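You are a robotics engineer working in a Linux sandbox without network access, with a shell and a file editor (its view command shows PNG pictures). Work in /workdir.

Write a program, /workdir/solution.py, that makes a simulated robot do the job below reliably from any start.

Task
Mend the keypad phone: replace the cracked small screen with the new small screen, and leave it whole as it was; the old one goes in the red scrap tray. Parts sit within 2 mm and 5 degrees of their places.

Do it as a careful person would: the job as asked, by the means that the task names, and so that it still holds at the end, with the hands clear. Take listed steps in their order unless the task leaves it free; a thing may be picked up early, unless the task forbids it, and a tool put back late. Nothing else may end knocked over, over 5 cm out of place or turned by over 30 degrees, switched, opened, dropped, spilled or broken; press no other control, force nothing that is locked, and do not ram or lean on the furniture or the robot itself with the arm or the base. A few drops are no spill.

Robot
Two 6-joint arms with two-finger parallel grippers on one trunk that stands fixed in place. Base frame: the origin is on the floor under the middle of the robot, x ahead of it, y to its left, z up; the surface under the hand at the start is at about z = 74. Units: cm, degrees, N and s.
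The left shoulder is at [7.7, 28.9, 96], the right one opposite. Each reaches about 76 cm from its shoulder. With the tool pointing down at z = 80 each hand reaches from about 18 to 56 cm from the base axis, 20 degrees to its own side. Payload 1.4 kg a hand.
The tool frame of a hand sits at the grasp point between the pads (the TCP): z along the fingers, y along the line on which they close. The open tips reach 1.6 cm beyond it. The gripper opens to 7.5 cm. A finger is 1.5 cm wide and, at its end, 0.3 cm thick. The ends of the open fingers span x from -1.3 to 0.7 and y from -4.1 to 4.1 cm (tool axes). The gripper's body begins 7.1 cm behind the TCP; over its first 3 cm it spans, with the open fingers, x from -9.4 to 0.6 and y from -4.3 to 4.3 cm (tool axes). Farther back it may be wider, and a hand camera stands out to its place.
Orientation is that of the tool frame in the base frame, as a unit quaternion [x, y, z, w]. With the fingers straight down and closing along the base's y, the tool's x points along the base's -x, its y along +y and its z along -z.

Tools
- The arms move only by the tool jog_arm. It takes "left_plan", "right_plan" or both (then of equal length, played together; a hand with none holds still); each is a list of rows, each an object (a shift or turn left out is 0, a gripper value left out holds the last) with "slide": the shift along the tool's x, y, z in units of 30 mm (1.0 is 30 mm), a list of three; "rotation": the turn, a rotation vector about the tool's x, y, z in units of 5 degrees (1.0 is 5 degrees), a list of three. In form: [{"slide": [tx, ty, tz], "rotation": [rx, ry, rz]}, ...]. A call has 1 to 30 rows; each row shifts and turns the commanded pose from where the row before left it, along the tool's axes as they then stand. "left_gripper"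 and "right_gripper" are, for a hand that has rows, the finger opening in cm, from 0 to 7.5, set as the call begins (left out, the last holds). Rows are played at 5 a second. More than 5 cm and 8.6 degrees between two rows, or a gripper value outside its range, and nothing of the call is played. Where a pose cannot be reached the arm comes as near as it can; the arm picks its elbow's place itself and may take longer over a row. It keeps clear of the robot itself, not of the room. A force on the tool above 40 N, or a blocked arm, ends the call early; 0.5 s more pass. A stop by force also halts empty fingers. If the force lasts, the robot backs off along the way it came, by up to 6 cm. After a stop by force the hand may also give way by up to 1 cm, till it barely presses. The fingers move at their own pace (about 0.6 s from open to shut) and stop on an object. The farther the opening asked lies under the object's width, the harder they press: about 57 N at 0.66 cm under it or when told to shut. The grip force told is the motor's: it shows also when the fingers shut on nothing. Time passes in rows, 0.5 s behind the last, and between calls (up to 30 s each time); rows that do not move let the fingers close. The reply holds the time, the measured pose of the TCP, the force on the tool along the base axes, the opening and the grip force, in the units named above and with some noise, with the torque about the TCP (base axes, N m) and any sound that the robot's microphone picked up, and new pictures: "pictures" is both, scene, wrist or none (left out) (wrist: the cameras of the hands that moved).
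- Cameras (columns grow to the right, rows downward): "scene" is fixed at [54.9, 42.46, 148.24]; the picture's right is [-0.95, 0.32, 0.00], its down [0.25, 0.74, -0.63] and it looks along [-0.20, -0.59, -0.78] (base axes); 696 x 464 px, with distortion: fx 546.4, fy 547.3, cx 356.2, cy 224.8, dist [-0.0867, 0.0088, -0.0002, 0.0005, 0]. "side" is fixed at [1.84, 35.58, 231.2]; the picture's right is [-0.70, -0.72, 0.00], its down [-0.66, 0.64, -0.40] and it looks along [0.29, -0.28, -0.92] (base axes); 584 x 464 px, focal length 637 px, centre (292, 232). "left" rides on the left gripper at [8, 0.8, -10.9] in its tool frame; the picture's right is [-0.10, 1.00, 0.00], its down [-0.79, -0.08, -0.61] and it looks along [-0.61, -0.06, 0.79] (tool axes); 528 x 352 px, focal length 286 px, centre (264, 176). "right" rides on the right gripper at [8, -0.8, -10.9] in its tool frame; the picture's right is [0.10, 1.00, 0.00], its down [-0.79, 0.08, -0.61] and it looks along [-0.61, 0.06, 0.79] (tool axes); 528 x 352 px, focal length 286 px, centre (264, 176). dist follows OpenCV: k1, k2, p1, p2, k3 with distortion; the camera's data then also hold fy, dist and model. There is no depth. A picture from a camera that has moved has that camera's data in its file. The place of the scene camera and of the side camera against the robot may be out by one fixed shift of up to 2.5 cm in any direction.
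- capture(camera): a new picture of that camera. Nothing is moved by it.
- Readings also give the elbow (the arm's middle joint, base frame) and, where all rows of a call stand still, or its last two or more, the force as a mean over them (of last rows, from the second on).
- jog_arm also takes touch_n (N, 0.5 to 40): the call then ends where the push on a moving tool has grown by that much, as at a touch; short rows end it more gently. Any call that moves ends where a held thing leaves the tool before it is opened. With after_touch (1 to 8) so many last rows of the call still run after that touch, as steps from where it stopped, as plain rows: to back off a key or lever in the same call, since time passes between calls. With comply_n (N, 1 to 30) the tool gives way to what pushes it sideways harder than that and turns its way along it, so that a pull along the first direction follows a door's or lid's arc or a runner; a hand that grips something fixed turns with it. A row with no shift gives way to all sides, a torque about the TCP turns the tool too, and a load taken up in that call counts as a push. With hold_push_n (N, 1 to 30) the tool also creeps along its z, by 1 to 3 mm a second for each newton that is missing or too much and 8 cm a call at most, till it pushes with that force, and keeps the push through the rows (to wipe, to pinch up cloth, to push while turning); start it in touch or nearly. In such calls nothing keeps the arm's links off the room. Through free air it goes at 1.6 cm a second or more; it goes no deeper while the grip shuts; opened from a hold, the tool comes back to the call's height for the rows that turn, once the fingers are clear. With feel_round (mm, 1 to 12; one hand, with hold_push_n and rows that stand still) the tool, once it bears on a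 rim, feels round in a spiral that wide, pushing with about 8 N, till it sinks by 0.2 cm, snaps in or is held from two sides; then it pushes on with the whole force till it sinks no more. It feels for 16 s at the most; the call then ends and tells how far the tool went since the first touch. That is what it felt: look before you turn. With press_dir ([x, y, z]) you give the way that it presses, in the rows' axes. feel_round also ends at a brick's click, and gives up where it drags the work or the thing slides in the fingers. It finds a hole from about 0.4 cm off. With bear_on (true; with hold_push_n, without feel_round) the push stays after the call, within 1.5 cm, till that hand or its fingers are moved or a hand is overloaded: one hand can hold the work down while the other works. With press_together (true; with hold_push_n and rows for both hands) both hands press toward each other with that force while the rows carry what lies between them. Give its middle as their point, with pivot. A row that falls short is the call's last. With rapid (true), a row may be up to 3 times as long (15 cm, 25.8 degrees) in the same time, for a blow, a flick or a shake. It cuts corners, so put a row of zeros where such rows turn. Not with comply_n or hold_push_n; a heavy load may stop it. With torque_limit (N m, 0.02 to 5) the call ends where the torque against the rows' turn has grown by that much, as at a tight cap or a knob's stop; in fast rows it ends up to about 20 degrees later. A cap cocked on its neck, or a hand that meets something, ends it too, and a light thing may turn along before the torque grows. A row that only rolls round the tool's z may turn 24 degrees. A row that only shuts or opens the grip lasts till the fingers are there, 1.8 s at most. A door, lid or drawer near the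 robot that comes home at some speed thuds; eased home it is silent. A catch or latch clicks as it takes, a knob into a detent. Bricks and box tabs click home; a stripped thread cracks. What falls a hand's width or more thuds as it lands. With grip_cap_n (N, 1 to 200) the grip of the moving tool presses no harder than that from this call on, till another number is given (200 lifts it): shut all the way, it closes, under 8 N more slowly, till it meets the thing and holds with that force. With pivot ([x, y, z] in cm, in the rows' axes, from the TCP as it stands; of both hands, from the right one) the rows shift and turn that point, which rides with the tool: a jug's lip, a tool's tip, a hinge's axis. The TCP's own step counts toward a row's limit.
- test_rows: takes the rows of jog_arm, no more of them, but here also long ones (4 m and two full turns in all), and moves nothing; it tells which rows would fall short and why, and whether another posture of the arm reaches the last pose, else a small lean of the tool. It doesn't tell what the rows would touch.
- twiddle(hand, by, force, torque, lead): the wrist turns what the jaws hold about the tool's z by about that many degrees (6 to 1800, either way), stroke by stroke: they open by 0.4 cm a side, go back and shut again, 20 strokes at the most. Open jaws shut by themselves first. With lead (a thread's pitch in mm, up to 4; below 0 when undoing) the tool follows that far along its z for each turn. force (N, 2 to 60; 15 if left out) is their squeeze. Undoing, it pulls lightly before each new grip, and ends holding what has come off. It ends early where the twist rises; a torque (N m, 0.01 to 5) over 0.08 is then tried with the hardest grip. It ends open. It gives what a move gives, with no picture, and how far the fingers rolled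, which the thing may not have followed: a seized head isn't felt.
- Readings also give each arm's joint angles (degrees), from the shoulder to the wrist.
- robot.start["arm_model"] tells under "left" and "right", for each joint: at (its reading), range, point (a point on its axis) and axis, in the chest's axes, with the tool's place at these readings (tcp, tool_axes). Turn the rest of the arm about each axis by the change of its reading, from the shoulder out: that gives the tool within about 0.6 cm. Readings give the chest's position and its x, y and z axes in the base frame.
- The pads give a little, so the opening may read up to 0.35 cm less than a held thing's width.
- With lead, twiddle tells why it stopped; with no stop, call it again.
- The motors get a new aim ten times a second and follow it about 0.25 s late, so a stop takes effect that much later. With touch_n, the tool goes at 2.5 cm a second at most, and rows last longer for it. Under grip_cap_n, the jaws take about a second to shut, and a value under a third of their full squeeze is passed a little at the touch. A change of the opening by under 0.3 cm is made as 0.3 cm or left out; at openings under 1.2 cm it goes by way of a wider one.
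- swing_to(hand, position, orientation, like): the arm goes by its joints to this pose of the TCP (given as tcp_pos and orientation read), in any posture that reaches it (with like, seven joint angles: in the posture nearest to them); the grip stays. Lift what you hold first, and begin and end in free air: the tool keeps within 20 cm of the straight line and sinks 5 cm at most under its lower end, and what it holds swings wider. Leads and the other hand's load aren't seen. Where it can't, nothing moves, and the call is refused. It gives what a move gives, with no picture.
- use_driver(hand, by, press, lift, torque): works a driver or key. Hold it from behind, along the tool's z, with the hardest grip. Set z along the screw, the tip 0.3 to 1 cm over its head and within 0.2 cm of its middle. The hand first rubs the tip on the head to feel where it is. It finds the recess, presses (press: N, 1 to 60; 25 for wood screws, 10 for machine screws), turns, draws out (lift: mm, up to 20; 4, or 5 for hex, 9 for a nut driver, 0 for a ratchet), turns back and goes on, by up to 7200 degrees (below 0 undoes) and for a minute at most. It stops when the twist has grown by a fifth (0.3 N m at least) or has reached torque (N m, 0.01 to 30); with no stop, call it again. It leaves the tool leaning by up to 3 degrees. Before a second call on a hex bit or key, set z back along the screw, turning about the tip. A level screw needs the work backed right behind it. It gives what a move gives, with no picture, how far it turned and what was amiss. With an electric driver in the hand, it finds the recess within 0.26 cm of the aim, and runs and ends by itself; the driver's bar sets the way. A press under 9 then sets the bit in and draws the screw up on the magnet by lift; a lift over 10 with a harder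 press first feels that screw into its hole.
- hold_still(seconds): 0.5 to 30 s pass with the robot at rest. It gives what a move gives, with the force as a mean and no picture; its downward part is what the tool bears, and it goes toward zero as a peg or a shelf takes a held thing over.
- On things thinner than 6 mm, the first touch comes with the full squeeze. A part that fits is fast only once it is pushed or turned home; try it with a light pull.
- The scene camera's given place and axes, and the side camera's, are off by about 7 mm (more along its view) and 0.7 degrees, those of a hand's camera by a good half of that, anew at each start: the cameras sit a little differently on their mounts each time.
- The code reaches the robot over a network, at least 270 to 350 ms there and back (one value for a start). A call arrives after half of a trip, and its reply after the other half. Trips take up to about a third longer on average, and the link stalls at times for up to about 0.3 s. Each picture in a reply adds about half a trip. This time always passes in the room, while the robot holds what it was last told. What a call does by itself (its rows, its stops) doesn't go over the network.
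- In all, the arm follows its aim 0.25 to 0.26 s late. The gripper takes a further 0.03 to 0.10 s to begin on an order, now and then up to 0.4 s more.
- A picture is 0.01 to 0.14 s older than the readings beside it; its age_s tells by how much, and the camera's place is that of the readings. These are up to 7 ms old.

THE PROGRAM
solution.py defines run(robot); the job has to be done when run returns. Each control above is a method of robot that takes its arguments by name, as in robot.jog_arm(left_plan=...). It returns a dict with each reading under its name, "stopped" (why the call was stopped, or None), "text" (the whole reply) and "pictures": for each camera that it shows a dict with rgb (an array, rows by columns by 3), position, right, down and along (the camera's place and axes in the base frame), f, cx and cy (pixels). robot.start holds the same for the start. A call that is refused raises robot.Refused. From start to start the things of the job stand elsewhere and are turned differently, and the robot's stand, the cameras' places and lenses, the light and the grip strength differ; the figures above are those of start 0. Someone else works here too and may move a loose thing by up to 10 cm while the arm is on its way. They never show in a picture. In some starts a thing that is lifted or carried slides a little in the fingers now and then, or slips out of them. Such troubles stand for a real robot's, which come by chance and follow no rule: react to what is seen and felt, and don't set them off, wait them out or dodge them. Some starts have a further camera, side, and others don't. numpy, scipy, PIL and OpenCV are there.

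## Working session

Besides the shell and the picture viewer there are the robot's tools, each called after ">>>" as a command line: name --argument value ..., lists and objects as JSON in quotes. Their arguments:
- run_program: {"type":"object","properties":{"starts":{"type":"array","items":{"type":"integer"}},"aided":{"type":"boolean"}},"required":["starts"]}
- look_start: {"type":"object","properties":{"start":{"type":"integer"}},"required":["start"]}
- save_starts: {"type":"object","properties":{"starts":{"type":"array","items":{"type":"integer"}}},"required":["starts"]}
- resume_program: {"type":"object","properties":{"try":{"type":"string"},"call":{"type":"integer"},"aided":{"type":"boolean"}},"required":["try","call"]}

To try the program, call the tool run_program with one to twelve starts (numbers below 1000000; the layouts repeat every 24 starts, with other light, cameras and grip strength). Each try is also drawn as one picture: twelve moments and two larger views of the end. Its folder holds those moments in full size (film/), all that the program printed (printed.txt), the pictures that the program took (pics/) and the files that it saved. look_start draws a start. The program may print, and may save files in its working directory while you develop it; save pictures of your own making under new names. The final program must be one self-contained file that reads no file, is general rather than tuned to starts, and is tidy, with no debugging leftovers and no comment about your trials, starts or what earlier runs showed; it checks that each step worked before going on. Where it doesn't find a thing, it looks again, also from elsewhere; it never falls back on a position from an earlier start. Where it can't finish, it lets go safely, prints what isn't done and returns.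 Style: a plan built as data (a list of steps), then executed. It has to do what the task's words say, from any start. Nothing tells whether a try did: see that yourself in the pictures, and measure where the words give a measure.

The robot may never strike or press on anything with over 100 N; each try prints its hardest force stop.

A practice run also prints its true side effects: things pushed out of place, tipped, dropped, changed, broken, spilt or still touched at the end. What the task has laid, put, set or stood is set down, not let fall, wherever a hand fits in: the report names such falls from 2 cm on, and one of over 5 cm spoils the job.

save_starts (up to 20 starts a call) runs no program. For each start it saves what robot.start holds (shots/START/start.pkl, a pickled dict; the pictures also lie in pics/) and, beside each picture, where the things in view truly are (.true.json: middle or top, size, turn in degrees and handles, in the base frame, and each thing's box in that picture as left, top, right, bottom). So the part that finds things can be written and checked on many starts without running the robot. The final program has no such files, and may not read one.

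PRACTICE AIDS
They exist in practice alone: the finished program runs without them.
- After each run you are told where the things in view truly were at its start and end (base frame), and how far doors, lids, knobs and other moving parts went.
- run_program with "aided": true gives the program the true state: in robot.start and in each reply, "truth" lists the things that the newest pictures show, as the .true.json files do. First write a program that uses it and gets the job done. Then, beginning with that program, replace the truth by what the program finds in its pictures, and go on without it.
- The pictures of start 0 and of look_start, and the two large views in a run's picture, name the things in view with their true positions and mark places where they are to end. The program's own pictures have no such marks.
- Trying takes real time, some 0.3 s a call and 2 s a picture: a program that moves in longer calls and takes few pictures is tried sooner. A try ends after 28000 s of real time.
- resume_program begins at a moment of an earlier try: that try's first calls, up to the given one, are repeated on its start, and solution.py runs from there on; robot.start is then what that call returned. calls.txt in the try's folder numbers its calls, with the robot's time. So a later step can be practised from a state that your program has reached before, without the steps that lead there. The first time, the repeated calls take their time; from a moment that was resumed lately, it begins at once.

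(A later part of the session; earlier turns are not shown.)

View /workdir/runs/034_start220/film.png

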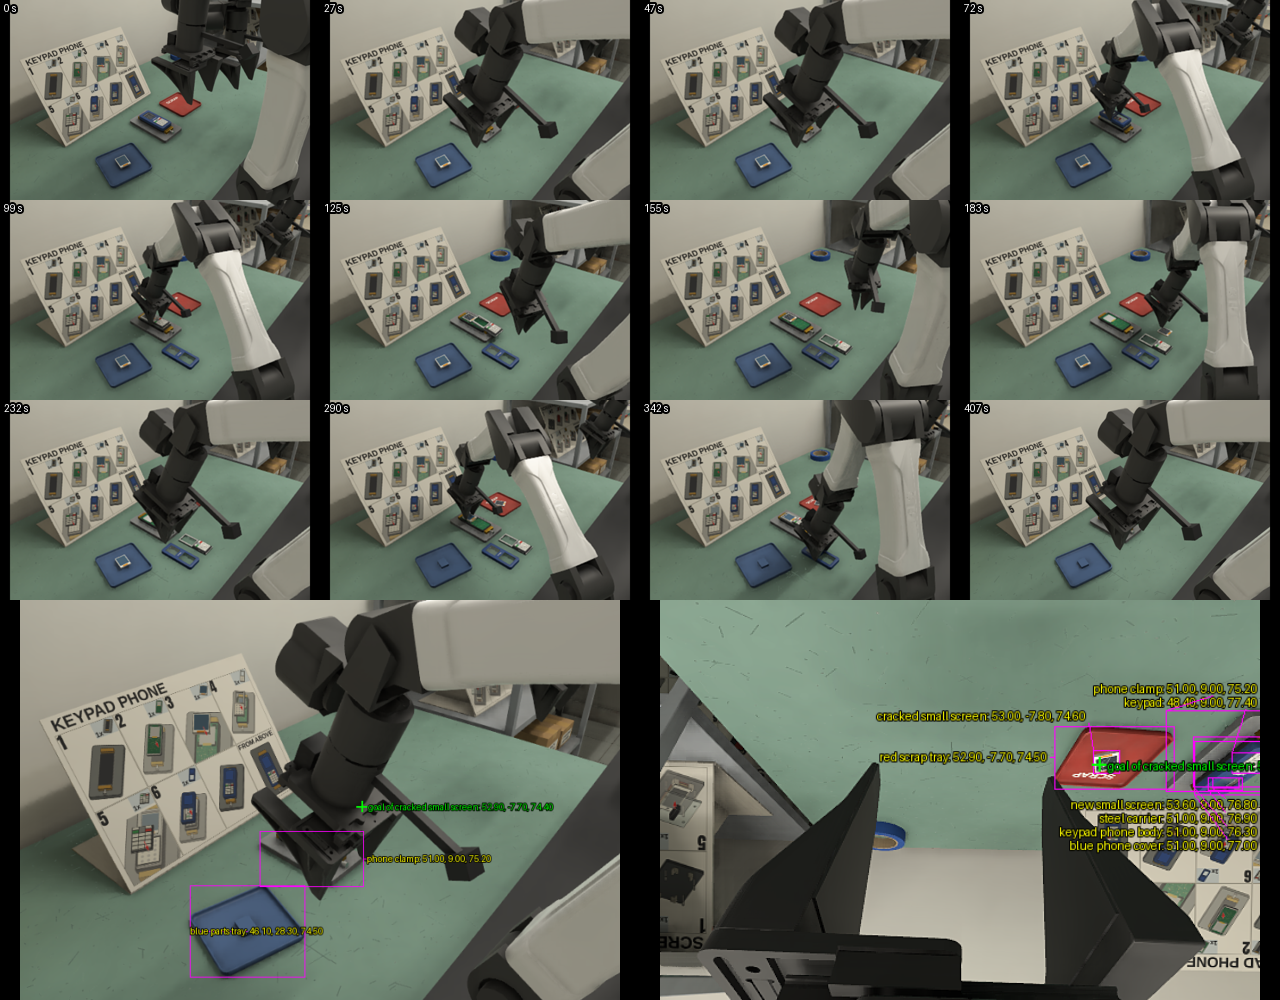

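```bash
cd /workdir && sed -n 1,420p solution.py
```

```text
"""Replace the cracked screen of a keypad phone; PLAN, at the end, lists the steps.

Each thing is found by its colours in a hand camera's picture, and measured by fitting an outline model to its edges.
The arms' readings are too rough for this work, so every grip and every insertion is lined up by sight.
"""

from contextlib import suppress

import cv2
import numpy as np
from numpy.linalg import inv, norm
from scipy.ndimage import gaussian_filter1d
from scipy.spatial.transform import Rotation

# ---------------------------------------------------------------- geometry (cm, degrees)


def turn(axis, degrees):
    return Rotation.from_euler(axis, degrees, degrees=True).as_matrix()


def pose(p=(0, 0, 0), R=np.eye(3)):
    T = np.eye(4)
    T[:3, :3], T[:3, 3] = R, p
    return T


def flat(x, y, z, yaw=0.0):
    """A level pose."""
    return pose((x, y, z), turn("z", yaw))


def up(height):
    return pose((0, 0, height))


def yaw_of(T):
    return np.degrees(np.arctan2(T[1, 0], T[0, 0]))


def tilt_of(T):
    return np.degrees(np.arccos(min(T[2, 2], 1.0)))


def levelled(T, z):
    return flat(T[0, 3], T[1, 3], z, yaw_of(T))


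def apply(T, points):
    return points @ T[:3, :3].T + T[:3, 3]


def to_pose(v):
    """The pose of a shift and a rotation vector."""
    return pose(v[:3], Rotation.from_rotvec(v[3:], degrees=True).as_matrix())


def to_vector(T):
    return np.r_[T[:3, 3], Rotation.from_matrix(T[:3, :3]).as_rotvec(degrees=True)]


def spread(*sigmas):
    return np.diag(np.square(sigmas))


class Chain:
    """Forward and inverse kinematics of one arm, from the robot's own arm model."""

    def __init__(self, start, side):
        model = start["arm_model"][side]
        used = norm(model["axis"], axis=1) > 0.5
        chest = pose(start["chest position"], Rotation.from_matrix(np.transpose(start["chest axes"])).as_matrix())
        axes = np.array(model["axis"])[used] @ chest[:3, :3].T
        self.axes = axes / norm(axes, axis=1, keepdims=True)
        self.points = apply(chest, np.array(model["point"])[used])
        self.home, self.limits = np.array(model["at"])[used], np.array(model["range"])[used]
        self.tool = chest @ pose(model["tcp"], Rotation.from_matrix(np.transpose(model["tool_axes"])).as_matrix())

    def forward(self, q, about=None):
        """The tool pose, and the joints' effect on the point `about` (the TCP if left out)."""
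        T, axes, points = np.eye(4), [], []
        turns = Rotation.from_rotvec(self.axes * (q - self.home)[:, None], degrees=True).as_matrix()
        for axis, point, R in zip(self.axes, self.points, turns):
            axes.append(T[:3, :3] @ axis)
            points.append(apply(T, point))
            T = T @ pose(point - R @ point, R)
        T = T @ self.tool
        arms = (T[:3, 3] if about is None else about) - np.array(points)
        return T, np.vstack([np.radians(np.cross(axes, arms)).T, np.transpose(axes)])

    def inverse(self, goal, q):
        """Joint angles for a tool pose, found from q on; None if there are none."""
        for _ in range(50):
            T, J = self.forward(q)
            error = np.r_[goal[:3, 3] - T[:3, 3], to_vector(goal @ inv(T))[3:]]
            if np.abs(error).max() < 1e-3:
                return q
            step = np.linalg.solve(J.T @ J + 1e-5 * np.eye(6), J.T @ error)
            q = q + step * min(1.0, 15 / np.abs(step).max())
            q[2] = max(q[2], 16.0)
        return None


# ---------------------------------------------------------------- fitting outline models to pictures

TABLE = 74.0
CELL = 0.25
BENCH = np.stack(np.meshgrid(np.arange(20, 66, CELL), np.arange(-48, 48, CELL), [0.0], indexing="ij"), -1)[:, :, 0]
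MAT = np.array([115.0, 145.0, 125.0])
LIGHT = np.array([1.0, 1.0, 1.0]) / 3
BLUE = np.array([-0.5, -0.5, 1.0])
YELLOW = np.array([0.5, 0.3, -0.8])
GREEN = np.array([-0.6, 1.0, -0.4])
RED = np.array([1.0, -0.5, -0.5])
DARK = -LIGHT
MARK, TOP, FOOT, GROOVE = range(4)


def likeness(rgb, colour):
    """How like this colour the pixels are (0 to 1), with leeway for light and shade."""
    r, g, b = np.moveaxis(np.log((rgb + 20) / np.float32(np.add(colour, 20))), -1, 0)
    leeway = 0.07 + 0.15 * np.ptp(np.log(np.add(colour, 20)))
    return np.exp(-0.5 * (((r - g) ** 2 + (b - g) ** 2) / leeway ** 2 + ((r + g + b) / 1.4) ** 2))


def quality(match):
    """How good a fit or a search's hit is, from 0 to 1."""
    return match[-1]


def column(index):
    return property(lambda model: model.rows[:, index])


class Model:
    """A thing as coloured patches, boxes that hide what lies behind, and edges across which a colour cue drops."""

    # One row for each edge point: its place, directions and cue; its edge's kind, bevel, blur bias, box and number.
    at, along, outward, cue = (column(slice(first, first + 3)) for first in (0, 3, 6, 9))
    kind, bevel, bias, owner, edge = map(column, range(12, 17))

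    def __init__(self, pitch=0.2):
        self.pitch, self.patches, self.boxes, self.rows = pitch, [], np.zeros((0, 2, 3)), np.zeros((0, 17))

    def patch(self, colour, z, *rects, absent=False):
        self.patches.append((colour, absent, z, rects))
        return self

    def line(self, a, b, outward, cue, kind=MARK, bevel=0.0):
        a, b = np.array(a, float), np.array(b, float)
        count = max(2, round(norm(b - a) / self.pitch))
        shared = np.r_[(b - a) / norm(b - a), outward, cue, kind, bevel, 0, len(self.boxes) - 1, len(self.rows)]
        self.rows = np.vstack([self.rows, [np.r_[a + (b - a) * (k + 0.5) / count, shared] for k in range(count)]])
        return self

    def add(self, other, at, edges=True):
        """Set another model at a point of this one; without its edges it only hides."""
        if edges:
            self.rows = np.vstack([self.rows, other.rows + np.r_[at, np.zeros(12), len(self.boxes), len(self.rows)]])
            for colour, absent, z, rects in other.patches:
                self.patch(colour, z + at[2], *np.add(rects, np.reshape(at[:2], (2, 1))), absent=absent)
        self.boxes = np.vstack([self.boxes, other.boxes + at])
        return self

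    def rect(self, xs, ys, z, cue, sides="nfrl", corner=0.15, kind=MARK, bevel=0.0):
        """The near, far, right and left edges of a level rectangle."""
        (x0, x1), (y0, y1), b, c = xs, ys, bevel, corner
        ends = {"n": ((x0 + b, y0 + c), (x0 + b, y1 - c), (-1, 0, 0)),
                "f": ((x1 - b, y0 + c), (x1 - b, y1 - c), (1, 0, 0)),
                "r": ((x0 + c, y0 + b), (x1 - c, y0 + b), (0, -1, 0)),
                "l": ((x0 + c, y1 - b), (x1 - c, y1 - b), (0, 1, 0))}
        for side in sides:
            start, end, outward = ends[side]
            self.line((*start, z - b), (*end, z - b), outward, cue, kind, b)
        return self

    def box(self, xs, ys, zs, cue=None, top="nfrl", foot="nfrl", corner=0.15, bevel=0.0):
        """A box; with a cue, its top and foot edges count wherever they form its outline."""
        self.boxes = np.vstack([self.boxes, [np.transpose([xs, ys, zs])]])
        if cue is not None:
            self.rect(xs, ys, zs[1], cue, top, corner, TOP, bevel).rect(xs, ys, zs[0], cue, foot, corner, FOOT)
        return self

    def hole(self, xs, ys, zs, cue, top="nfrl", foot="nfrl", corner=0.15):
        """A recess or window; the cue is that of what shows through it."""
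        first = len(self.rows)
        self.rect(xs, ys, zs[1], cue, top, corner, TOP).rect(xs, ys, zs[0], cue, foot, corner, FOOT)
        self.rows[first:, 6:12] *= -1
        return self

    def extent(self):
        """Half the length and half the width."""
        return np.abs(self.boxes[..., :2]).max((0, 1))

    def outline(self, eye):
        """Edge points as seen from the eye, their outward normals, and which of them form an edge."""
        normal = np.cross(self.along, self.at - eye)
        normal *= (np.sign((normal * self.outward).sum(1)) / norm(normal, axis=1))[:, None]
        facing = ((eye - self.at) * self.outward).sum(1) > 0
        return self.at + normal * self.bevel[:, None], normal, self.kind != np.where(facing, TOP, FOOT)

    def hides(self, eye, points, owner=None):
        rays = points - eye + 1e-9
        spans = (self.boxes[None] - eye) / rays[:, None, None, :]
        enter, leave = spans.min(2).max(2), spans.max(2).min(2)
        hit = (enter < leave) & (leave > 0) & (enter < 1 - 0.12 / norm(rays, axis=1, keepdims=True))
        if owner is not None:
            hit &= owner[:, None] != np.arange(len(self.boxes))
        return hit.any(1)


class View:
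    """One picture, colour-balanced on the bench mat. Poses here are in the camera's frame."""

    def __init__(self, picture):
        rgb = picture["rgb"].astype(np.float32)
        r, g, b = np.moveaxis(rgb, 2, 0)
        mat = (g > np.maximum(r, b)) & (g > 0.54 * (r + b)) & (g > 50)
        gain = np.float32(MAT / np.median(rgb[mat], axis=0) if mat.mean() > 0.02 else np.ones(3))
        glare = np.clip((rgb - 205) / 50, 0, 1)  # an overexposed channel is truly brighter than it reads
        self.rgb, self.soft = rgb * gain, cv2.GaussianBlur(rgb * (gain + glare * (gain.max() - gain)), (0, 0), 0.6)
        self.f, self.centre = picture["f"], np.array([picture["cx"], picture["cy"]]) - 0.5
        axes = np.transpose([picture["right"], picture["down"], picture["along"]])
        self.stated = pose(picture["position"], Rotation.from_matrix(axes).as_matrix())
        self.masked = np.zeros(rgb.shape[:2], np.uint8)

    def pixels(self, points):
        return points[..., :2] / points[..., 2:] * self.f + self.centre

    def frames(self, points):
        """Which of these points lie within the picture."""
        px = self.pixels(points)
        return (points[:, 2] > 3) & (px > 4).all(1) & (px < np.array(self.masked.shape[::-1]) - 5).all(1)

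    def from_above(self, camera, colour, z, unseen, absent=False):
        """How like (or unlike) this colour each cell of the bench looks, taken to lie at height z."""
        like = np.where(self.masked, unseen, np.abs(absent - likeness(self.soft, colour))).astype(np.float32)
        seen = apply(inv(camera), BENCH + (0, 0, z))
        px = np.where(seen[..., 2:] > 3, self.pixels(seen), -9).astype(np.float32)
        return cv2.remap(like, px, None, cv2.INTER_LINEAR, borderValue=unseen)

    def search(self, camera, model, z, allowed=True):
        """The level pose at height z where the model's patches match best, and how well (0 to 1)."""
        maps = []
        for colour, absent, height, rects in model.patches:
            like = self.from_above(camera, colour, z + height, 0.1, absent) * allowed
            thin = np.ptp(rects, axis=2).min() < 0.58
            maps.append(cv2.dilate(like, np.ones((3, 3))) if thin else like)
        half = int(norm(model.extent()) / CELL) + 6
        cells = np.moveaxis(np.mgrid[-half:half + 1, -half:half + 1], 0, -1) * CELL
        best = None, 0.0
        for yaw in range(-90, 90, 6):
            x, y = np.moveaxis(cells @ turn("z", yaw)[:2, :2], -1, 0)
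            score = 1.0
            for like, (*_, rects) in zip(maps, model.patches):
                inside = np.any([(x0 <= x) & (x <= x1) & (y0 <= y) & (y <= y1) for (x0, x1), (y0, y1) in rects], 0)
                score = score * np.maximum(cv2.filter2D(like, -1, inside / inside.sum()), 0.01) ** (1 / len(maps))
            if score.max() > best[1]:
                best = flat(*BENCH[np.unravel_index(score.argmax(), score.shape)][:2], z, yaw), score.max()
        return best

    def edges(self, model, T, others=()):
        """The model's edge points in plain sight: indices, places, pixels and pixel normals."""
        eye = inv(T)[:3, 3]
        points, normal, used = model.outline(eye)
        seen = apply(T, points)
        px, i = self.pixels(seen), np.flatnonzero(used & self.frames(seen))
        free = self.masked[tuple(px[i, ::-1].round().astype(int).T)] == 0
        for aside in (-2.5, 2.5):
            near = points[i] + normal[i] * aside * seen[i, 2:] / self.f
            free &= ~model.hides(eye, near, model.owner[i])
            for other, To in others:
                free &= ~other.hides(inv(To)[:3, 3], apply(inv(To) @ T, near))
        i = i[free]
        along = self.pixels(apply(T, points[i] + 0.01 * model.along[i])) - px[i]
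        across = np.c_[-along[:, 1], along[:, 0]] / norm(along, axis=1, keepdims=True)
        across *= np.sign(((self.pixels(apply(T, points[i] + 0.01 * normal[i])) - px[i]) * across).sum(1))[:, None]
        return i, points[i], px[i], across

    def offsets(self, model, i, px, across, reach):
        """How far along each normal the picture has its edge, and whether it has one."""
        steps = np.arange(-reach - 3, reach + 3.01, 0.5)
        grid = px[:, None] + steps[None, :, None] * across[:, None]
        along = np.c_[across[:, 1], -across[:, 0]][:, None]
        colours = sum(cv2.remap(self.rgb, (grid + k * along).astype(np.float32), None, cv2.INTER_LINEAR,
                                borderMode=cv2.BORDER_REPLICATE) for k in (-1, 0, 1)) / 3
        profile = np.einsum("nmc,nc->nm", colours, model.cue[i])
        drop = np.where((model.kind[i] == GROOVE)[:, None], -4 * gaussian_filter1d(profile, 1.8, axis=1, order=2),
                        -2 * gaussian_filter1d(profile, 1.4, axis=1, order=1))
        a, b, c, steps = drop[:, 5:-7], drop[:, 6:-6], drop[:, 7:-5], steps[6:-6]
        merit = np.where((b >= a) & (b > c) & (b > 1.5), b, 0) * np.exp(-(steps / reach) ** 2)
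        best = np.arange(len(i)), merit.argmax(1)
        a, b, c = a[best], b[best], c[best]
        return steps[best[1]] + 0.25 * (a - c) / np.minimum(a - 2 * b + c, -1e-6) - model.bias[i], merit[best] > 0

    def learn(self, model, T):
        """From a thing at a known pose, learn how far this camera's blur shifts each of its edges."""
        i, _, px, across = self.edges(model, T)
        offset, found = self.offsets(model, i, px, across, 2)
        for edge in np.unique(model.edge[i]):
            its = model.edge[i] == edge
            if found[its].sum() >= max(3, 0.7 * its.sum()):
                model.bias[model.edge == edge] += np.median(offset[its & found])

    def slopes(self, T, points, across):
        """Pixel motion along the normals for a small move of the model in its own axes."""
        seen = apply(T, points)
        shift = np.c_[across, -(across * seen[:, :2]).sum(1) / seen[:, 2]] * (self.f / seen[:, 2:]) @ T[:3, :3]
        return np.c_[shift, np.radians(np.cross(points, shift))]

    def refine(self, model, T, expected, doubt, others=(), reaches=(6, 4, 3, 2, 2)):
        """Pull the model from T onto the picture's edges: pose, its covariance, share of edges met."""
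        prior = inv(doubt)
        for reach in reaches:
            i, points, px, across = self.edges(model, T, others)
            if len(i) < 12:
                return expected, doubt, 0.0
            offset, found = self.offsets(model, i, px, across, reach)
            goal = (px * across).sum(1) + offset
            for k in range(5):
                miss = goal - (self.pixels(apply(T, points)) * across).sum(1)
                J = self.slopes(T, points, across)
                weighted = J.T * (found / (1 + (miss / max(0.7, 0.8 * reach * 0.7 ** k)) ** 2) ** 2)
                H = weighted @ J + prior
                T = T @ to_pose(np.linalg.solve(H, weighted @ miss - prior @ to_vector(inv(expected) @ T)))
        met, lengthwise = found & (np.abs(miss) < 0.8), np.abs(model.along[i, 0]) > 0.5
        return T, inv(H), min(met[group].mean() for group in (lengthwise, ~lengthwise) if group.sum() >= 6)

    def scan(self, model, T, shift, turns=((0, 0, 0),), scales=(1,), others=()):
        """The pose near T whose edges lie best on the picture's, by sliding them over it."""
        smooth = cv2.GaussianBlur(self.rgb, (0, 0), 1.8)
        slope = np.dstack([cv2.Sobel(smooth, -1, 1, 0), cv2.Sobel(smooth, -1, 0, 1)]) / 8
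        slope = np.pad(slope * (self.masked == 0)[..., None], ((shift, shift), (shift, shift), (0, 0)))
        best, result = 0.0, T
        for angles in turns:
            for scale in scales:
                guess = T @ pose(R=turn("xyz", angles))
                guess[:3, 3] *= scale
                i, _, px, across = self.edges(model, guess, others)
                some = np.flatnonzero(model.kind[i] != GROOVE)[::2]
                if len(some) < 8:
                    continue
                score = 0.0
                for (x, y), normal, cue in zip(px[some].round().astype(int), across[some], model.cue[i[some]]):
                    window = slope[y:y + 2 * shift + 1:2, x:x + 2 * shift + 1:2]
                    score += np.clip(-window @ np.outer(normal, cue).ravel() / 4, -0.3, 1) / len(some)
                if score.max() > best:
                    y, x = np.unravel_index(score.argmax(), score.shape)
                    ray = np.r_[(px.mean(0) - self.centre) / self.f, 1]
                    swing = Rotation.align_vectors([ray + np.r_[2 * x - shift, 2 * y - shift, 0] / self.f], [ray])[0]
                    best, result = score.max(), pose(R=swing.as_matrix()) @ guess
        return result


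# ---------------------------------------------------------------- one arm with its camera

# The corners of one finger's outline and of the palm behind it, in the tool's frame with the gripper shut.
FINGER = [(0.513, 1.359, -2.6), (0.513, 0.739, -1.124), (0.513, 0.261, 1.543),
          (0.513, -0.012, 1.543), (-0.779, -0.015, 1.543), (-3.767, 0.107, -2.0)]
PALM = [(-3.0, 0.1, -7.0), (0.5, 4.5, -7.0), (0.5, 3.2, -5.2)]
PITCH = 23.0
# The "tip" frame lies between the fingertips' lowest corners. It is level, with x ahead, when the
# tool leans outward by PITCH, which is what lets the arms reach the phone with a bent elbow.
TIP = pose((FINGER[3][0], 0, FINGER[3][2]), (turn("y", -PITCH) @ np.diag([-1.0, 1.0, -1.0])).T)
CAMERA_BACK = np.array([12.0, 0, -11.0])  # in the tool's frame
BODY_CORNER = 17.0, 86.0  # x and z of the robot's own front, which the camera has to clear
OPEN, FULL_SQUEEZE = 7.5, 200
STILL = {"slide": [0, 0, 0]}


def jaw(corners, side, width):
    """These corners on one of the two jaws, at this opening."""
    return (np.array(corners) + [0, width / 2, 0]) * [1, side, 1]


def fingers_model(width):
    model = Model(pitch=0.1)
    for side in (-1, 1):
        corners = jaw(FINGER, side, width)
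        outwards = (0, side, 0), (0, side, 0), (1, 0, 0), (0, -side, 0), (0, -side, 0)
        for a, b, outward, spare in zip(corners, corners[1:], outwards, (0.08, 0.1, 0.4, 0.18, 0.05)):
            model.line(a + spare * (b - a), b - spare * (b - a), outward, DARK)
    return model


class Trouble(Exception):
    """An action did not have the result that it should have had."""


class Hand:
    """Moves a hand by true poses. Its readings are corrected by a Kalman filter over six joint
    errors and a shift of the base, which learns from the things that the hand's camera sees."""

    def __init__(self, robot, side):
        self.robot, self.side, self.chain = robot, side, Chain(robot.start, side)
        self.sign = 1 if side == "left" else -1
        self.q = self.chain.home
        self.errors, self.doubt = np.zeros(9), spread(2, 2, 3, 3, 1.2, 1.2, 2.5, 2.5, 0.3)
        self.note(robot.start)
        self.command = self.read
        self.calibrate(View(robot.start["pictures"][side]))

    def calibrate(self, view):
        """Find where the camera truly sits, from the fingers in its picture."""
        model, stated = fingers_model(self.width), inv(view.stated) @ self.read
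        T = stated.copy()
        T[:3, 3] = view.scan(model, stated, 22, scales=(0.94, 0.97, 1, 1.03, 1.06))[:3, 3]
        doubt = spread(0.5, 0.5, 0.5, 0.15, 0.15, 0.15)
        T = view.refine(model, T, stated, doubt, reaches=(10, 8, 6, 4, 3, 2, 2))[0]
        self.mount, self.stated_tool = inv(T), stated

    def note(self, reply):
        """Take over a reply's readings. The joints' errors grow less certain as they move."""
        side = self.side
        self.reply, self.width = reply, reply[side + "_width"]
        self.read = pose(reply[side + "_tcp_pos"], Rotation.from_quat(reply[side + "_orientation"]).as_matrix())
        q = self.chain.inverse(self.read, self.q)
        if q is not None:
            travel = np.abs(q - self.q)
            slack = np.minimum(travel, [0.12, 0.04, 0.04, 0.04, 0.06, 0.06]) + 0.01 * travel + 0.01
```

```bash
cd /workdir && sed -n 420,780p solution.py
```

```text
            slack = np.minimum(travel, [0.12, 0.04, 0.04, 0.04, 0.06, 0.06]) + 0.01 * travel + 0.01
            self.doubt, self.q = self.doubt + spread(*slack, 0, 0, 0), q

    def tool(self):
        return pose(self.errors[6:]) @ self.chain.forward(self.q + self.errors[:6])[0]

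    def tip(self):
        return self.tool() @ TIP

    def camera(self):
        return self.tool() @ self.mount

    def joints_for(self, tip):
        """The joint readings at which the tip has this pose; None if the arm cannot take it with ease."""
        tool = pose(-self.errors[6:]) @ tip @ inv(TIP)
        q = self.chain.inverse(tool, self.q + self.errors[:6])
        if q is None or (apply(tool, CAMERA_BACK)[::2] < BODY_CORNER).all():
            return None
        q, (low, high) = q - self.errors[:6], self.chain.limits.T
        return q if 20 < q[2] < 165 and ((low + 2 < q) & (q < high - 2)).all() else None

    def ease(self, *tips):
        """The least elbow bend over these poses; 0 if one is out of reach."""
        return min(0 if q is None else q[2] for q in map(self.joints_for, tips))

    def bearing(self, place):
        """The direction of a place from the shoulder."""
        x, y = place[:2, 3] - self.errors[6:8] - self.chain.points[0, :2]
        return np.degrees(np.arctan2(y, x))

    def viewpoint(self, place, height):
        """A pose from which this place shows above the fingers in the picture; None if there is none."""
        above = flat(*place[:3, 3], np.clip(self.bearing(place), -50, 50)) @ up(height)
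        poses = (above @ flat(4.1 - 0.9 * height - back, 0, 0) for back in (0, 3, 6, 9, -3, -6))
        return next((T for T in poses if self.ease(T) > 40), None)

    def rows_to(self, tip, step):
        """Rows from the commanded pose to this one. They start and end gently, or the soft arm would swing."""
        goal = self.chain.forward(self.joints_for(tip))[0]
        shift, swing = goal[:3, 3] - self.command[:3, 3], to_vector(inv(self.command) @ goal)[3:]
        count = int(np.ceil(max(norm(shift) / step, norm(swing) / 5, 1e-6)))
        marks, rows = (1 - np.cos(np.linspace(0, np.pi, count + 1))) / 2, []
        for done, share in zip(marks, np.diff(marks)):
            axes = self.command[:3, :3] @ Rotation.from_rotvec(swing * done, degrees=True).as_matrix()
            rows.append({"slide": list(axes.T @ shift * share / 3), "rotation": list(swing * share / 5)})
        self.command = goal
        return rows

    def play(self, rows, grip=None, **options):
        """Play rows; tells why they ended early, if they did."""
        if grip is not None:
            options[self.side + "_gripper"] = float(grip)
        for first in range(0, len(rows), 30):
            try:
                self.note(self.robot.jog_arm(**{self.side + "_plan": rows[first:first + 30]}, **options))
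                ended = self.reply["stopped"] or "out of reach" in self.reply["text"] and "out of reach"
            except self.robot.Refused as refusal:
                ended = str(refusal)
            if ended or "hold_push_n" in options:
                self.command = self.read
            if ended:
                return ended
        return None

    def go(self, *tips, step=2.0, pressing=False, **options):
        """Move the tip through these poses, by about `step` a row. In free air, the arm's
        falling short of its command is learnt and made up for in the next move."""
        if not self.ease(*tips):
            raise Trouble(f"the {self.side} hand cannot reach there")
        ended = self.play([row for tip in tips for row in self.rows_to(tip, step)], **options)
        short = to_vector(inv(self.command) @ self.read)
        if not pressing:
            self.command = self.command @ to_pose(short * (0.4 if norm(short[:3]) < 0.5 else 1.0))
        if ended and not ("touch_n" in options and "as was asked" in ended):
            raise Trouble(f"the {self.side} hand was stopped: {ended}")

    def travel(self, tip, height, **options):
        """Go to a pose with the tip no lower than `height` while it moves across."""
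        self.go(*(up(height - T[2, 3]) @ T for T in (self.tip(), tip) if T[2, 3] < height), tip, **options)

    def grip(self, width, **options):
        self.play([STILL] * (7 if width == 0 else 3), grip=width, **options)

    def look(self):
        """A picture taken with the arm at rest, and with the gripper masked out."""
        for _ in range(4):
            view = View(self.robot.capture(camera=self.side)["pictures"][self.side])
            if norm((view.stated @ self.stated_tool - self.read)[:3, 3]) < 0.15:
                break
            self.play([STILL] * 3)
        for side in (-1, 1):
            corners = apply(inv(self.mount), jaw(FINGER + PALM, side, self.width))
            cv2.fillPoly(view.masked, [view.pixels(corners).round().astype(np.int32)], 1)
        view.masked[int(view.pixels(apply(inv(self.mount), np.array([0.5, 0, -5.5])))[1]):] = 1
        view.masked = cv2.dilate(view.masked, np.ones((7, 7), np.uint8))
        return view

    def sight(self, view, model, place, doubt, others, scan):
        """Fit a thing that is believed to lie at `place`. Returns its new place and the share of
        its edges that were met; a good fit also corrects the readings."""
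        J = np.c_[self.chain.forward(self.q + self.errors[:6], place[:3, 3] - self.errors[6:])[1], np.eye(6, 3)]
        effect = -np.vstack([place[:3, :3].T @ J[:3], place[:3, :3].T @ J[3:]])
        total = effect @ self.doubt @ effect.T + doubt
        expected = inv(self.camera()) @ place
        T, left, share = view.refine(model, expected, expected, total, others)
        if share < SURE_FIT:
            guesses = [expected @ flat(lengthwise, 0, 0) for lengthwise in (-0.4, 0.4)]
            guesses.append(view.scan(model, expected, *scan, others=others))
            searched = max((view.refine(model, guess, expected, total, others) for guess in guesses), key=quality)
            if quality(searched) > share + 0.1 * (share > GOOD_FIT):
                T, left, share = searched
        if share > GOOD_FIT:
            gain = self.doubt @ effect.T @ inv(total)
            self.errors = self.errors + gain @ to_vector(inv(expected) @ T)
            self.doubt = self.doubt - gain @ (total - left) @ gain.T
        return self.camera() @ T, share


# ---------------------------------------------------------------- what the things look like
# Each model has its origin under its middle and its x axis toward the phone's screen end.

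WHITE, STEEL, BLACK, BRASS, ORANGE = (215, 215, 210), (150, 150, 145), (42, 42, 44), (130, 98, 22), (220, 162, 90)
COVER_BLUE, TRAY_RED, GOOD_GLASS, CRACKED_GLASS = (48, 64, 120), (172, 62, 56), (70, 103, 128), (68, 72, 80)


def span(half):
    return -half, half


def both_sides(xs, near, far):
    return (xs, (near, far)), (xs, (-far, -near))


def clamp_model():
    """The clamp with the phone's body and board in it."""
    model = Model().box(span(8.5), span(4.5), (0, 1.31), -GREEN, foot="", corner=1.0)
    for xs in (-6.69, -5.7), (5.7, 6.69):
        model.box(xs, span(1.78), (1.31, 2.27), YELLOW, corner=0.2)
    model.box((-8.5, -6.7), span(0.5), (1.3, 2.2))
    model.box(span(5.6), span(2.4), (1.8, 2.4), DARK, top="rl", foot="", corner=0.8)
    model.hole(span(5.27), span(2.06), (2.51, 2.57), GREEN, foot="nrl", corner=0.2)
    model.rect((0.5, 1.05), span(0.82), 2.5, RED, "nrl", corner=0.1)
    for ys in (-1.8, -1.02), (1.02, 1.8):
        model.rect((0.38, 0.5), ys, 2.5, -GREEN, "n", corner=0.1)
    model.patch((108, 108, 110), 1.3, *both_sides(span(8), 3.0, 4.3)).patch(BRASS, 2.0, ((-6.8, -5.8), span(1.7)))
    return model.patch(MAT, 0.6, *both_sides(span(8), 5.0, 5.8))


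def tray_model():
    model = Model(pitch=0.4).box(span(6.5), span(6), (0, 1.1), RED, foot="", corner=1.2)
    model.rect(span(6.35), span(5.84), 0, RED, corner=1.2, kind=FOOT)
    model.outward[:, 2] = -0.15  # the walls flare
    return model.patch(TRAY_RED, 0.8, (span(6.2), span(5.7))).patch(MAT, 0.8, *both_sides(span(6), 6.4, 7.2))


def screen_model(glass):
    model = Model(pitch=0.12).box(span(2.05), span(1.6), (0, 0.48)).rect(span(2.07), span(1.6), 0.48, LIGHT, "nrl")
    model.rect((-1.4, 1.86), span(1.42), 0.48, DARK).rect((-2.0, -1.56), span(0.78), 0.48, YELLOW, corner=0.1)
    model.patch(glass, 0.48, ((-1.2, 1.7), span(1.25))).patch(ORANGE, 0.48, ((-2.0, -1.56), span(0.7)))
    return model.patch(WHITE, 0.48, *both_sides((-2.05, -1.45), 0.9, 1.55))


def keypad_model():
    top = 0.54
    model = Model().box(span(2.3), span(1.8), (0, 0.2)).box(span(2.07), span(1.56), (0, top))
    model.rect(span(2.06), span(1.56), top, LIGHT, "nrl").patch(WHITE, top, ((-2, 0.9), span(1.5)))
    for side, cue, colour in (1, GREEN, (65, 150, 85)), (-1, RED, (185, 55, 50)):
        key = (0.935, 1.47), sorted((side * 0.53, side * 1.56))
        model.rect(*key, top, cue, "nf").patch(colour, top, key)
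        model.line((-1.95, side * 0.527, top), (0.85, side * 0.527, top), (0, 1, 0), DARK, GROOVE)
    for x in -1.337, -0.585, 0.167:
        model.line((x, -1.4, top), (x, 1.4, top), (1, 0, 0), DARK, GROOVE)
    return model


def carrier_model():
    """The steel carrier with the keypad on it."""
    model = Model().box(span(5.45), span(2.15), (0, 0.57)).rect((0.3, 4.92), span(1.46), 0.57, DARK, "frl")
    model.rect((0, 5.27), span(2.045), 0.57, LIGHT - GREEN, "frl", kind=TOP)
    model.rect((-5.05, -0.15), span(1.98), 0.73, DARK, "rl")
    model.line((-5.19, -1.8, 0.57), (-5.19, 1.8, 0.57), (1, 0, 0), LIGHT, GROOVE)
    model.patch(STEEL, 0.57, *both_sides((0.2, 5.1), 1.5, 2.0)).patch(BLACK, 0.7, *both_sides((-5, -0.3), 1.7, 2.0))
    return model.add(keypad_model(), (-2.6, 0, 0.6))


def cover_model():
    model = Model().box(span(5.6), span(2.395), (0, 1.1), BLUE, corner=0.8, bevel=0.16)
    model.rect((0.885, 4.52), span(1.503), 1.1, -BLUE).rect((-4.755, -0.48), span(1.612), 1.1, -BLUE, "nrl")
    model.patch(COVER_BLUE, 1.1, *both_sides(span(5.2), 1.7, 2.3))
    model.patch(COVER_BLUE, 1.1, *((xs, span(2)) for xs in ((-5.5, -4.8), (-0.4, 0.8), (4.6, 5.5))))
    for gap in [((-4.5, -1.2), span(1.2))], [((1.2, 4.0), span(1.2))], both_sides(span(5), 3.0, 3.6):
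        model.patch(COVER_BLUE, 1.1, *gap, absent=True)
    return model


# ---------------------------------------------------------------- the job

GOOD_FIT, SURE_FIT = 0.55, 0.85  # shares of a model's edges that are met in a picture
# How far a thing may be from where it is expected.
JUST_SEEN = spread(0.03, 0.03, 0.01, 0.03, 0.03, 0.1)
NEAR_SEAT = spread(0.2, 0.2, 0.2, 2, 2, 2)
LEFT_THERE = spread(1, 1, 0.03, 0.05, 0.05, 3)
ANYWHERE = spread(2, 2, 1, 8, 8, 8)
HELD_FAST = spread(0.06, 0.04, 0.06, 0.2, 0.6, 0.2)
HAS_SLID = spread(0.5, 0.1, 0.5, 3, 8, 3)
# Searches round an expected pose: how many pixels aside, with which turns, and at which scales.
YAWS, SCALES = (-8, -4, 0, 4, 8), (0.88, 0.94, 1, 1.06, 1.12)
SMALL_SCAN = 8, [(0, 0, 0)], [1]
WIDE_SCAN = 36, [(0, 0, yaw) for yaw in YAWS], SCALES
TILT_SCAN = 36, [(*lean, yaw) for lean in ((0, 0), (-15, 0), (15, 0), (0, -12), (0, 12)) for yaw in YAWS], SCALES
CLEAR_RANGE = 32  # from farther off, one part is too easily taken for another
FREE_HEIGHT = TABLE + 7
AT_EASE = 50  # degrees of elbow bend
TRIES = 8


class Thing:
    """Something on the bench; `levels` are the heights over the bench at which it is sought."""

    def __init__(self, name, model, levels=(0,)):
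        self.name, self.model, self.levels = name, model, levels
        self.place, self.seen_by, self.lost = None, None, False
        self.twins, self.decoys = [], []

    def covers(self, points, margin=0.0):
        return (np.abs(apply(inv(self.place), points)[..., :2]) < self.model.extent() + margin).all(-1)

    def may_lie_at(self, points):
        """A thing is not sought where its twin lies, or where something else has been mistaken for it."""
        taken = self.decoys + [twin.place for twin in self.twins if twin.place is not None]
        return np.all([norm(points[..., :2] - place[:2, 3], axis=-1) > 4.5 for place in taken], axis=0)

    def missing(self):
        """Mark the thing as one to look for, and return the trouble to raise."""
        self.lost = True
        return Trouble(f"the {self.name} is not where it was")


class Part(Thing):
    """A part of the phone. `seat` is its pose in the clamp: from `entry` over it the part begins to slide in, and
    `clearance` over it it is free to move across. `grip` is the pose of the fingertips on it, give or take
    `leeway` in height. While a hand is its `holder`, `held` is its pose in that hand's tip frame."""

    def __init__(self, name, model, seat, entry, clearance, grip, leeway, width, squeeze, seated=True):
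        super().__init__(name, model, levels=(0, 1.2, 2.5, 3.5))
        self.seat, self.entry, self.clearance = seat, entry, clearance
        self.grip, self.leeway, self.width, self.squeeze = grip, leeway, width, squeeze
        self.seated, self.holder, self.held = seated, None, None


SCREEN = dict(seat=flat(2.6, 0, 2.5), entry=0.15, clearance=1.0,
              grip=flat(-0.4, 0, 0.24), leeway=0.13, width=3.1, squeeze=35)
CARRIER = dict(seat=up(2.5), entry=0.25, clearance=1.3,
               grip=flat(-0.8, 0, 0.37), leeway=0.06, width=4.0, squeeze=FULL_SQUEEZE)
COVER = dict(seat=up(2.45), entry=0.4, clearance=1.8,
             grip=flat(-0.4, 0, 0.4), leeway=0.2, width=4.7, squeeze=45)


class Job:
    def __init__(self, robot):
        self.hands = [Hand(robot, side) for side in ("left", "right")]
        self.worker, self.active = self.hands[0], list(self.hands)
        self.bare = np.zeros(BENCH.shape[:2], bool)
        self.clamp, self.tray = Thing("phone", clamp_model()), Thing("scrap tray", tray_model())
        self.parts = {
            "old": Part("cracked screen", screen_model(CRACKED_GLASS), **SCREEN),
            "new": Part("new screen", screen_model(GOOD_GLASS), **SCREEN, seated=False),
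            "carrier": Part("carrier", carrier_model(), **CARRIER),
            "cover": Part("cover", cover_model(), **COVER),
        }
        old, new = self.parts["old"], self.parts["new"]
        old.twins, new.twins = [new], [old]
        new.model.rows = old.model.rows  # what is learnt of one screen's edges holds for both
        self.things = self.clamp, self.tray, *self.parts.values()

    def hands_from(self, first):
        return sorted(self.hands, key=lambda hand: hand is not first)

    # ---- seeing

    def update_places(self):
        for part in self.parts.values():
            if part.holder:
                part.place = part.holder.tip() @ part.held
            elif part.seated and self.clamp.place is not None:
                part.place = self.clamp.place @ part.seat

    def seat_error(self, part):
        return to_vector(inv(self.clamp.place @ part.seat) @ part.place)

    def fits(self, hand, view, thing, doubt, scan=SMALL_SCAN, unsure=None):
        """Fit a thing in the picture near its known place; tells whether it is there.
        The phone is fitted with the parts that sit in it, but for one whose seating is unsure."""
        self.update_places()
        model = Model().add(thing.model, (0, 0, 0))
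        for part in self.parts.values():
            if part.seated and thing is self.clamp:
                model.add(part.model, part.seat[:3, 3], edges=part is not unsure)
        held = [(part.model, inv(hand.camera()) @ part.place) for part in self.parts.values() if part.holder]
        place, share = hand.sight(view, model, thing.place, doubt, held, scan)
        if share > GOOD_FIT:
            self.update_places()
            thing.place, thing.seen_by = place, hand
        return share > GOOD_FIT

    def see(self, hand, view, thing, *args, **options):
        if not self.fits(hand, view, thing, *args, **options):
            raise thing.missing()

    def see_held(self, hand, part):
        """Measure how the part sits in the fingers, where it may have slid. Returns the picture,
        or None if the part cannot be made out in it."""
        if hand.width < part.width - 1:
            raise Trouble(f"the {part.name} has left the fingers")
        view = hand.look()
        expected = inv(hand.mount) @ TIP @ part.held
        fits = [view.refine(part.model, expected, expected, HELD_FAST, reaches=(4, 3, 2, 2))]
        if quality(fits[0]) < 0.7:
            guesses = (view.scan(part.model, expected @ pose(R=turn("y", pitch)), 24) for pitch in (0, -6, 6, -14, 14))
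            fits += [view.refine(part.model, guess, expected, HAS_SLID) for guess in guesses]
        T, _, share = max(fits, key=lambda fit: quality(fit) + 0.2 * (fit is fits[0] and quality(fit) > GOOD_FIT))
        if share < GOOD_FIT:
            return None
        part.held = inv(TIP) @ hand.mount @ T
        return view

    def spot_in(self, hand, view, thing):
        """Search the whole picture for a thing by its colours; returns a rough place or None."""
        allowed = thing.may_lie_at(BENCH)
        hits = (view.search(hand.camera(), thing.model, TABLE + level, allowed) for level in thing.levels)
        place, score = max(hits, key=quality)
        return place if score > 0.3 else None

    def identify(self, hand, view, thing, framed):
        """Confirm a thing by its edges where its colours show, and measure how it lies.
        At least the share `framed` of it has to be within the picture."""
        before = thing.place, thing.seen_by, hand.errors, hand.doubt
        thing.place, loose = self.spot_in(hand, view, thing), isinstance(thing, Part)
        doubt, scan = (ANYWHERE, TILT_SCAN) if loose else (4 * LEFT_THERE, WIDE_SCAN)
        near = thing.place is not None and (not loose or norm((thing.place - hand.camera())[:3, 3]) < CLEAR_RANGE)
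        found = (near and self.fits(hand, view, thing, doubt, scan) and thing.may_lie_at(thing.place[:3, 3])
                 and view.frames(apply(inv(hand.camera()) @ thing.place, thing.model.at)).mean() >= framed)
        if found and loose and tilt_of(thing.place) < 3:
            thing.place = levelled(thing.place, thing.place[2, 3])
            found = self.fits(hand, view, thing, LEFT_THERE + spread(0, 0, 0.5, 0, 0, 0))
        if not found:
            thing.place, thing.seen_by, hand.errors, hand.doubt = before
        return found

    def home_in(self, hand, view, thing):
        """Go up to where a thing's colours show in this picture and identify it, if need be from higher up."""
        for higher, framed in (0, 0.8), (4, 0.8), (6, 0.65):
            rough = view and self.spot_in(hand, view, thing)
            if rough is None:
                return False
            view = self.look_at(hand, rough, 3 + 1.1 * thing.model.extent()[0] + higher)
            if view and self.identify(hand, view, thing, framed):
                return True
        thing.decoys.append(rough)
        return False
```

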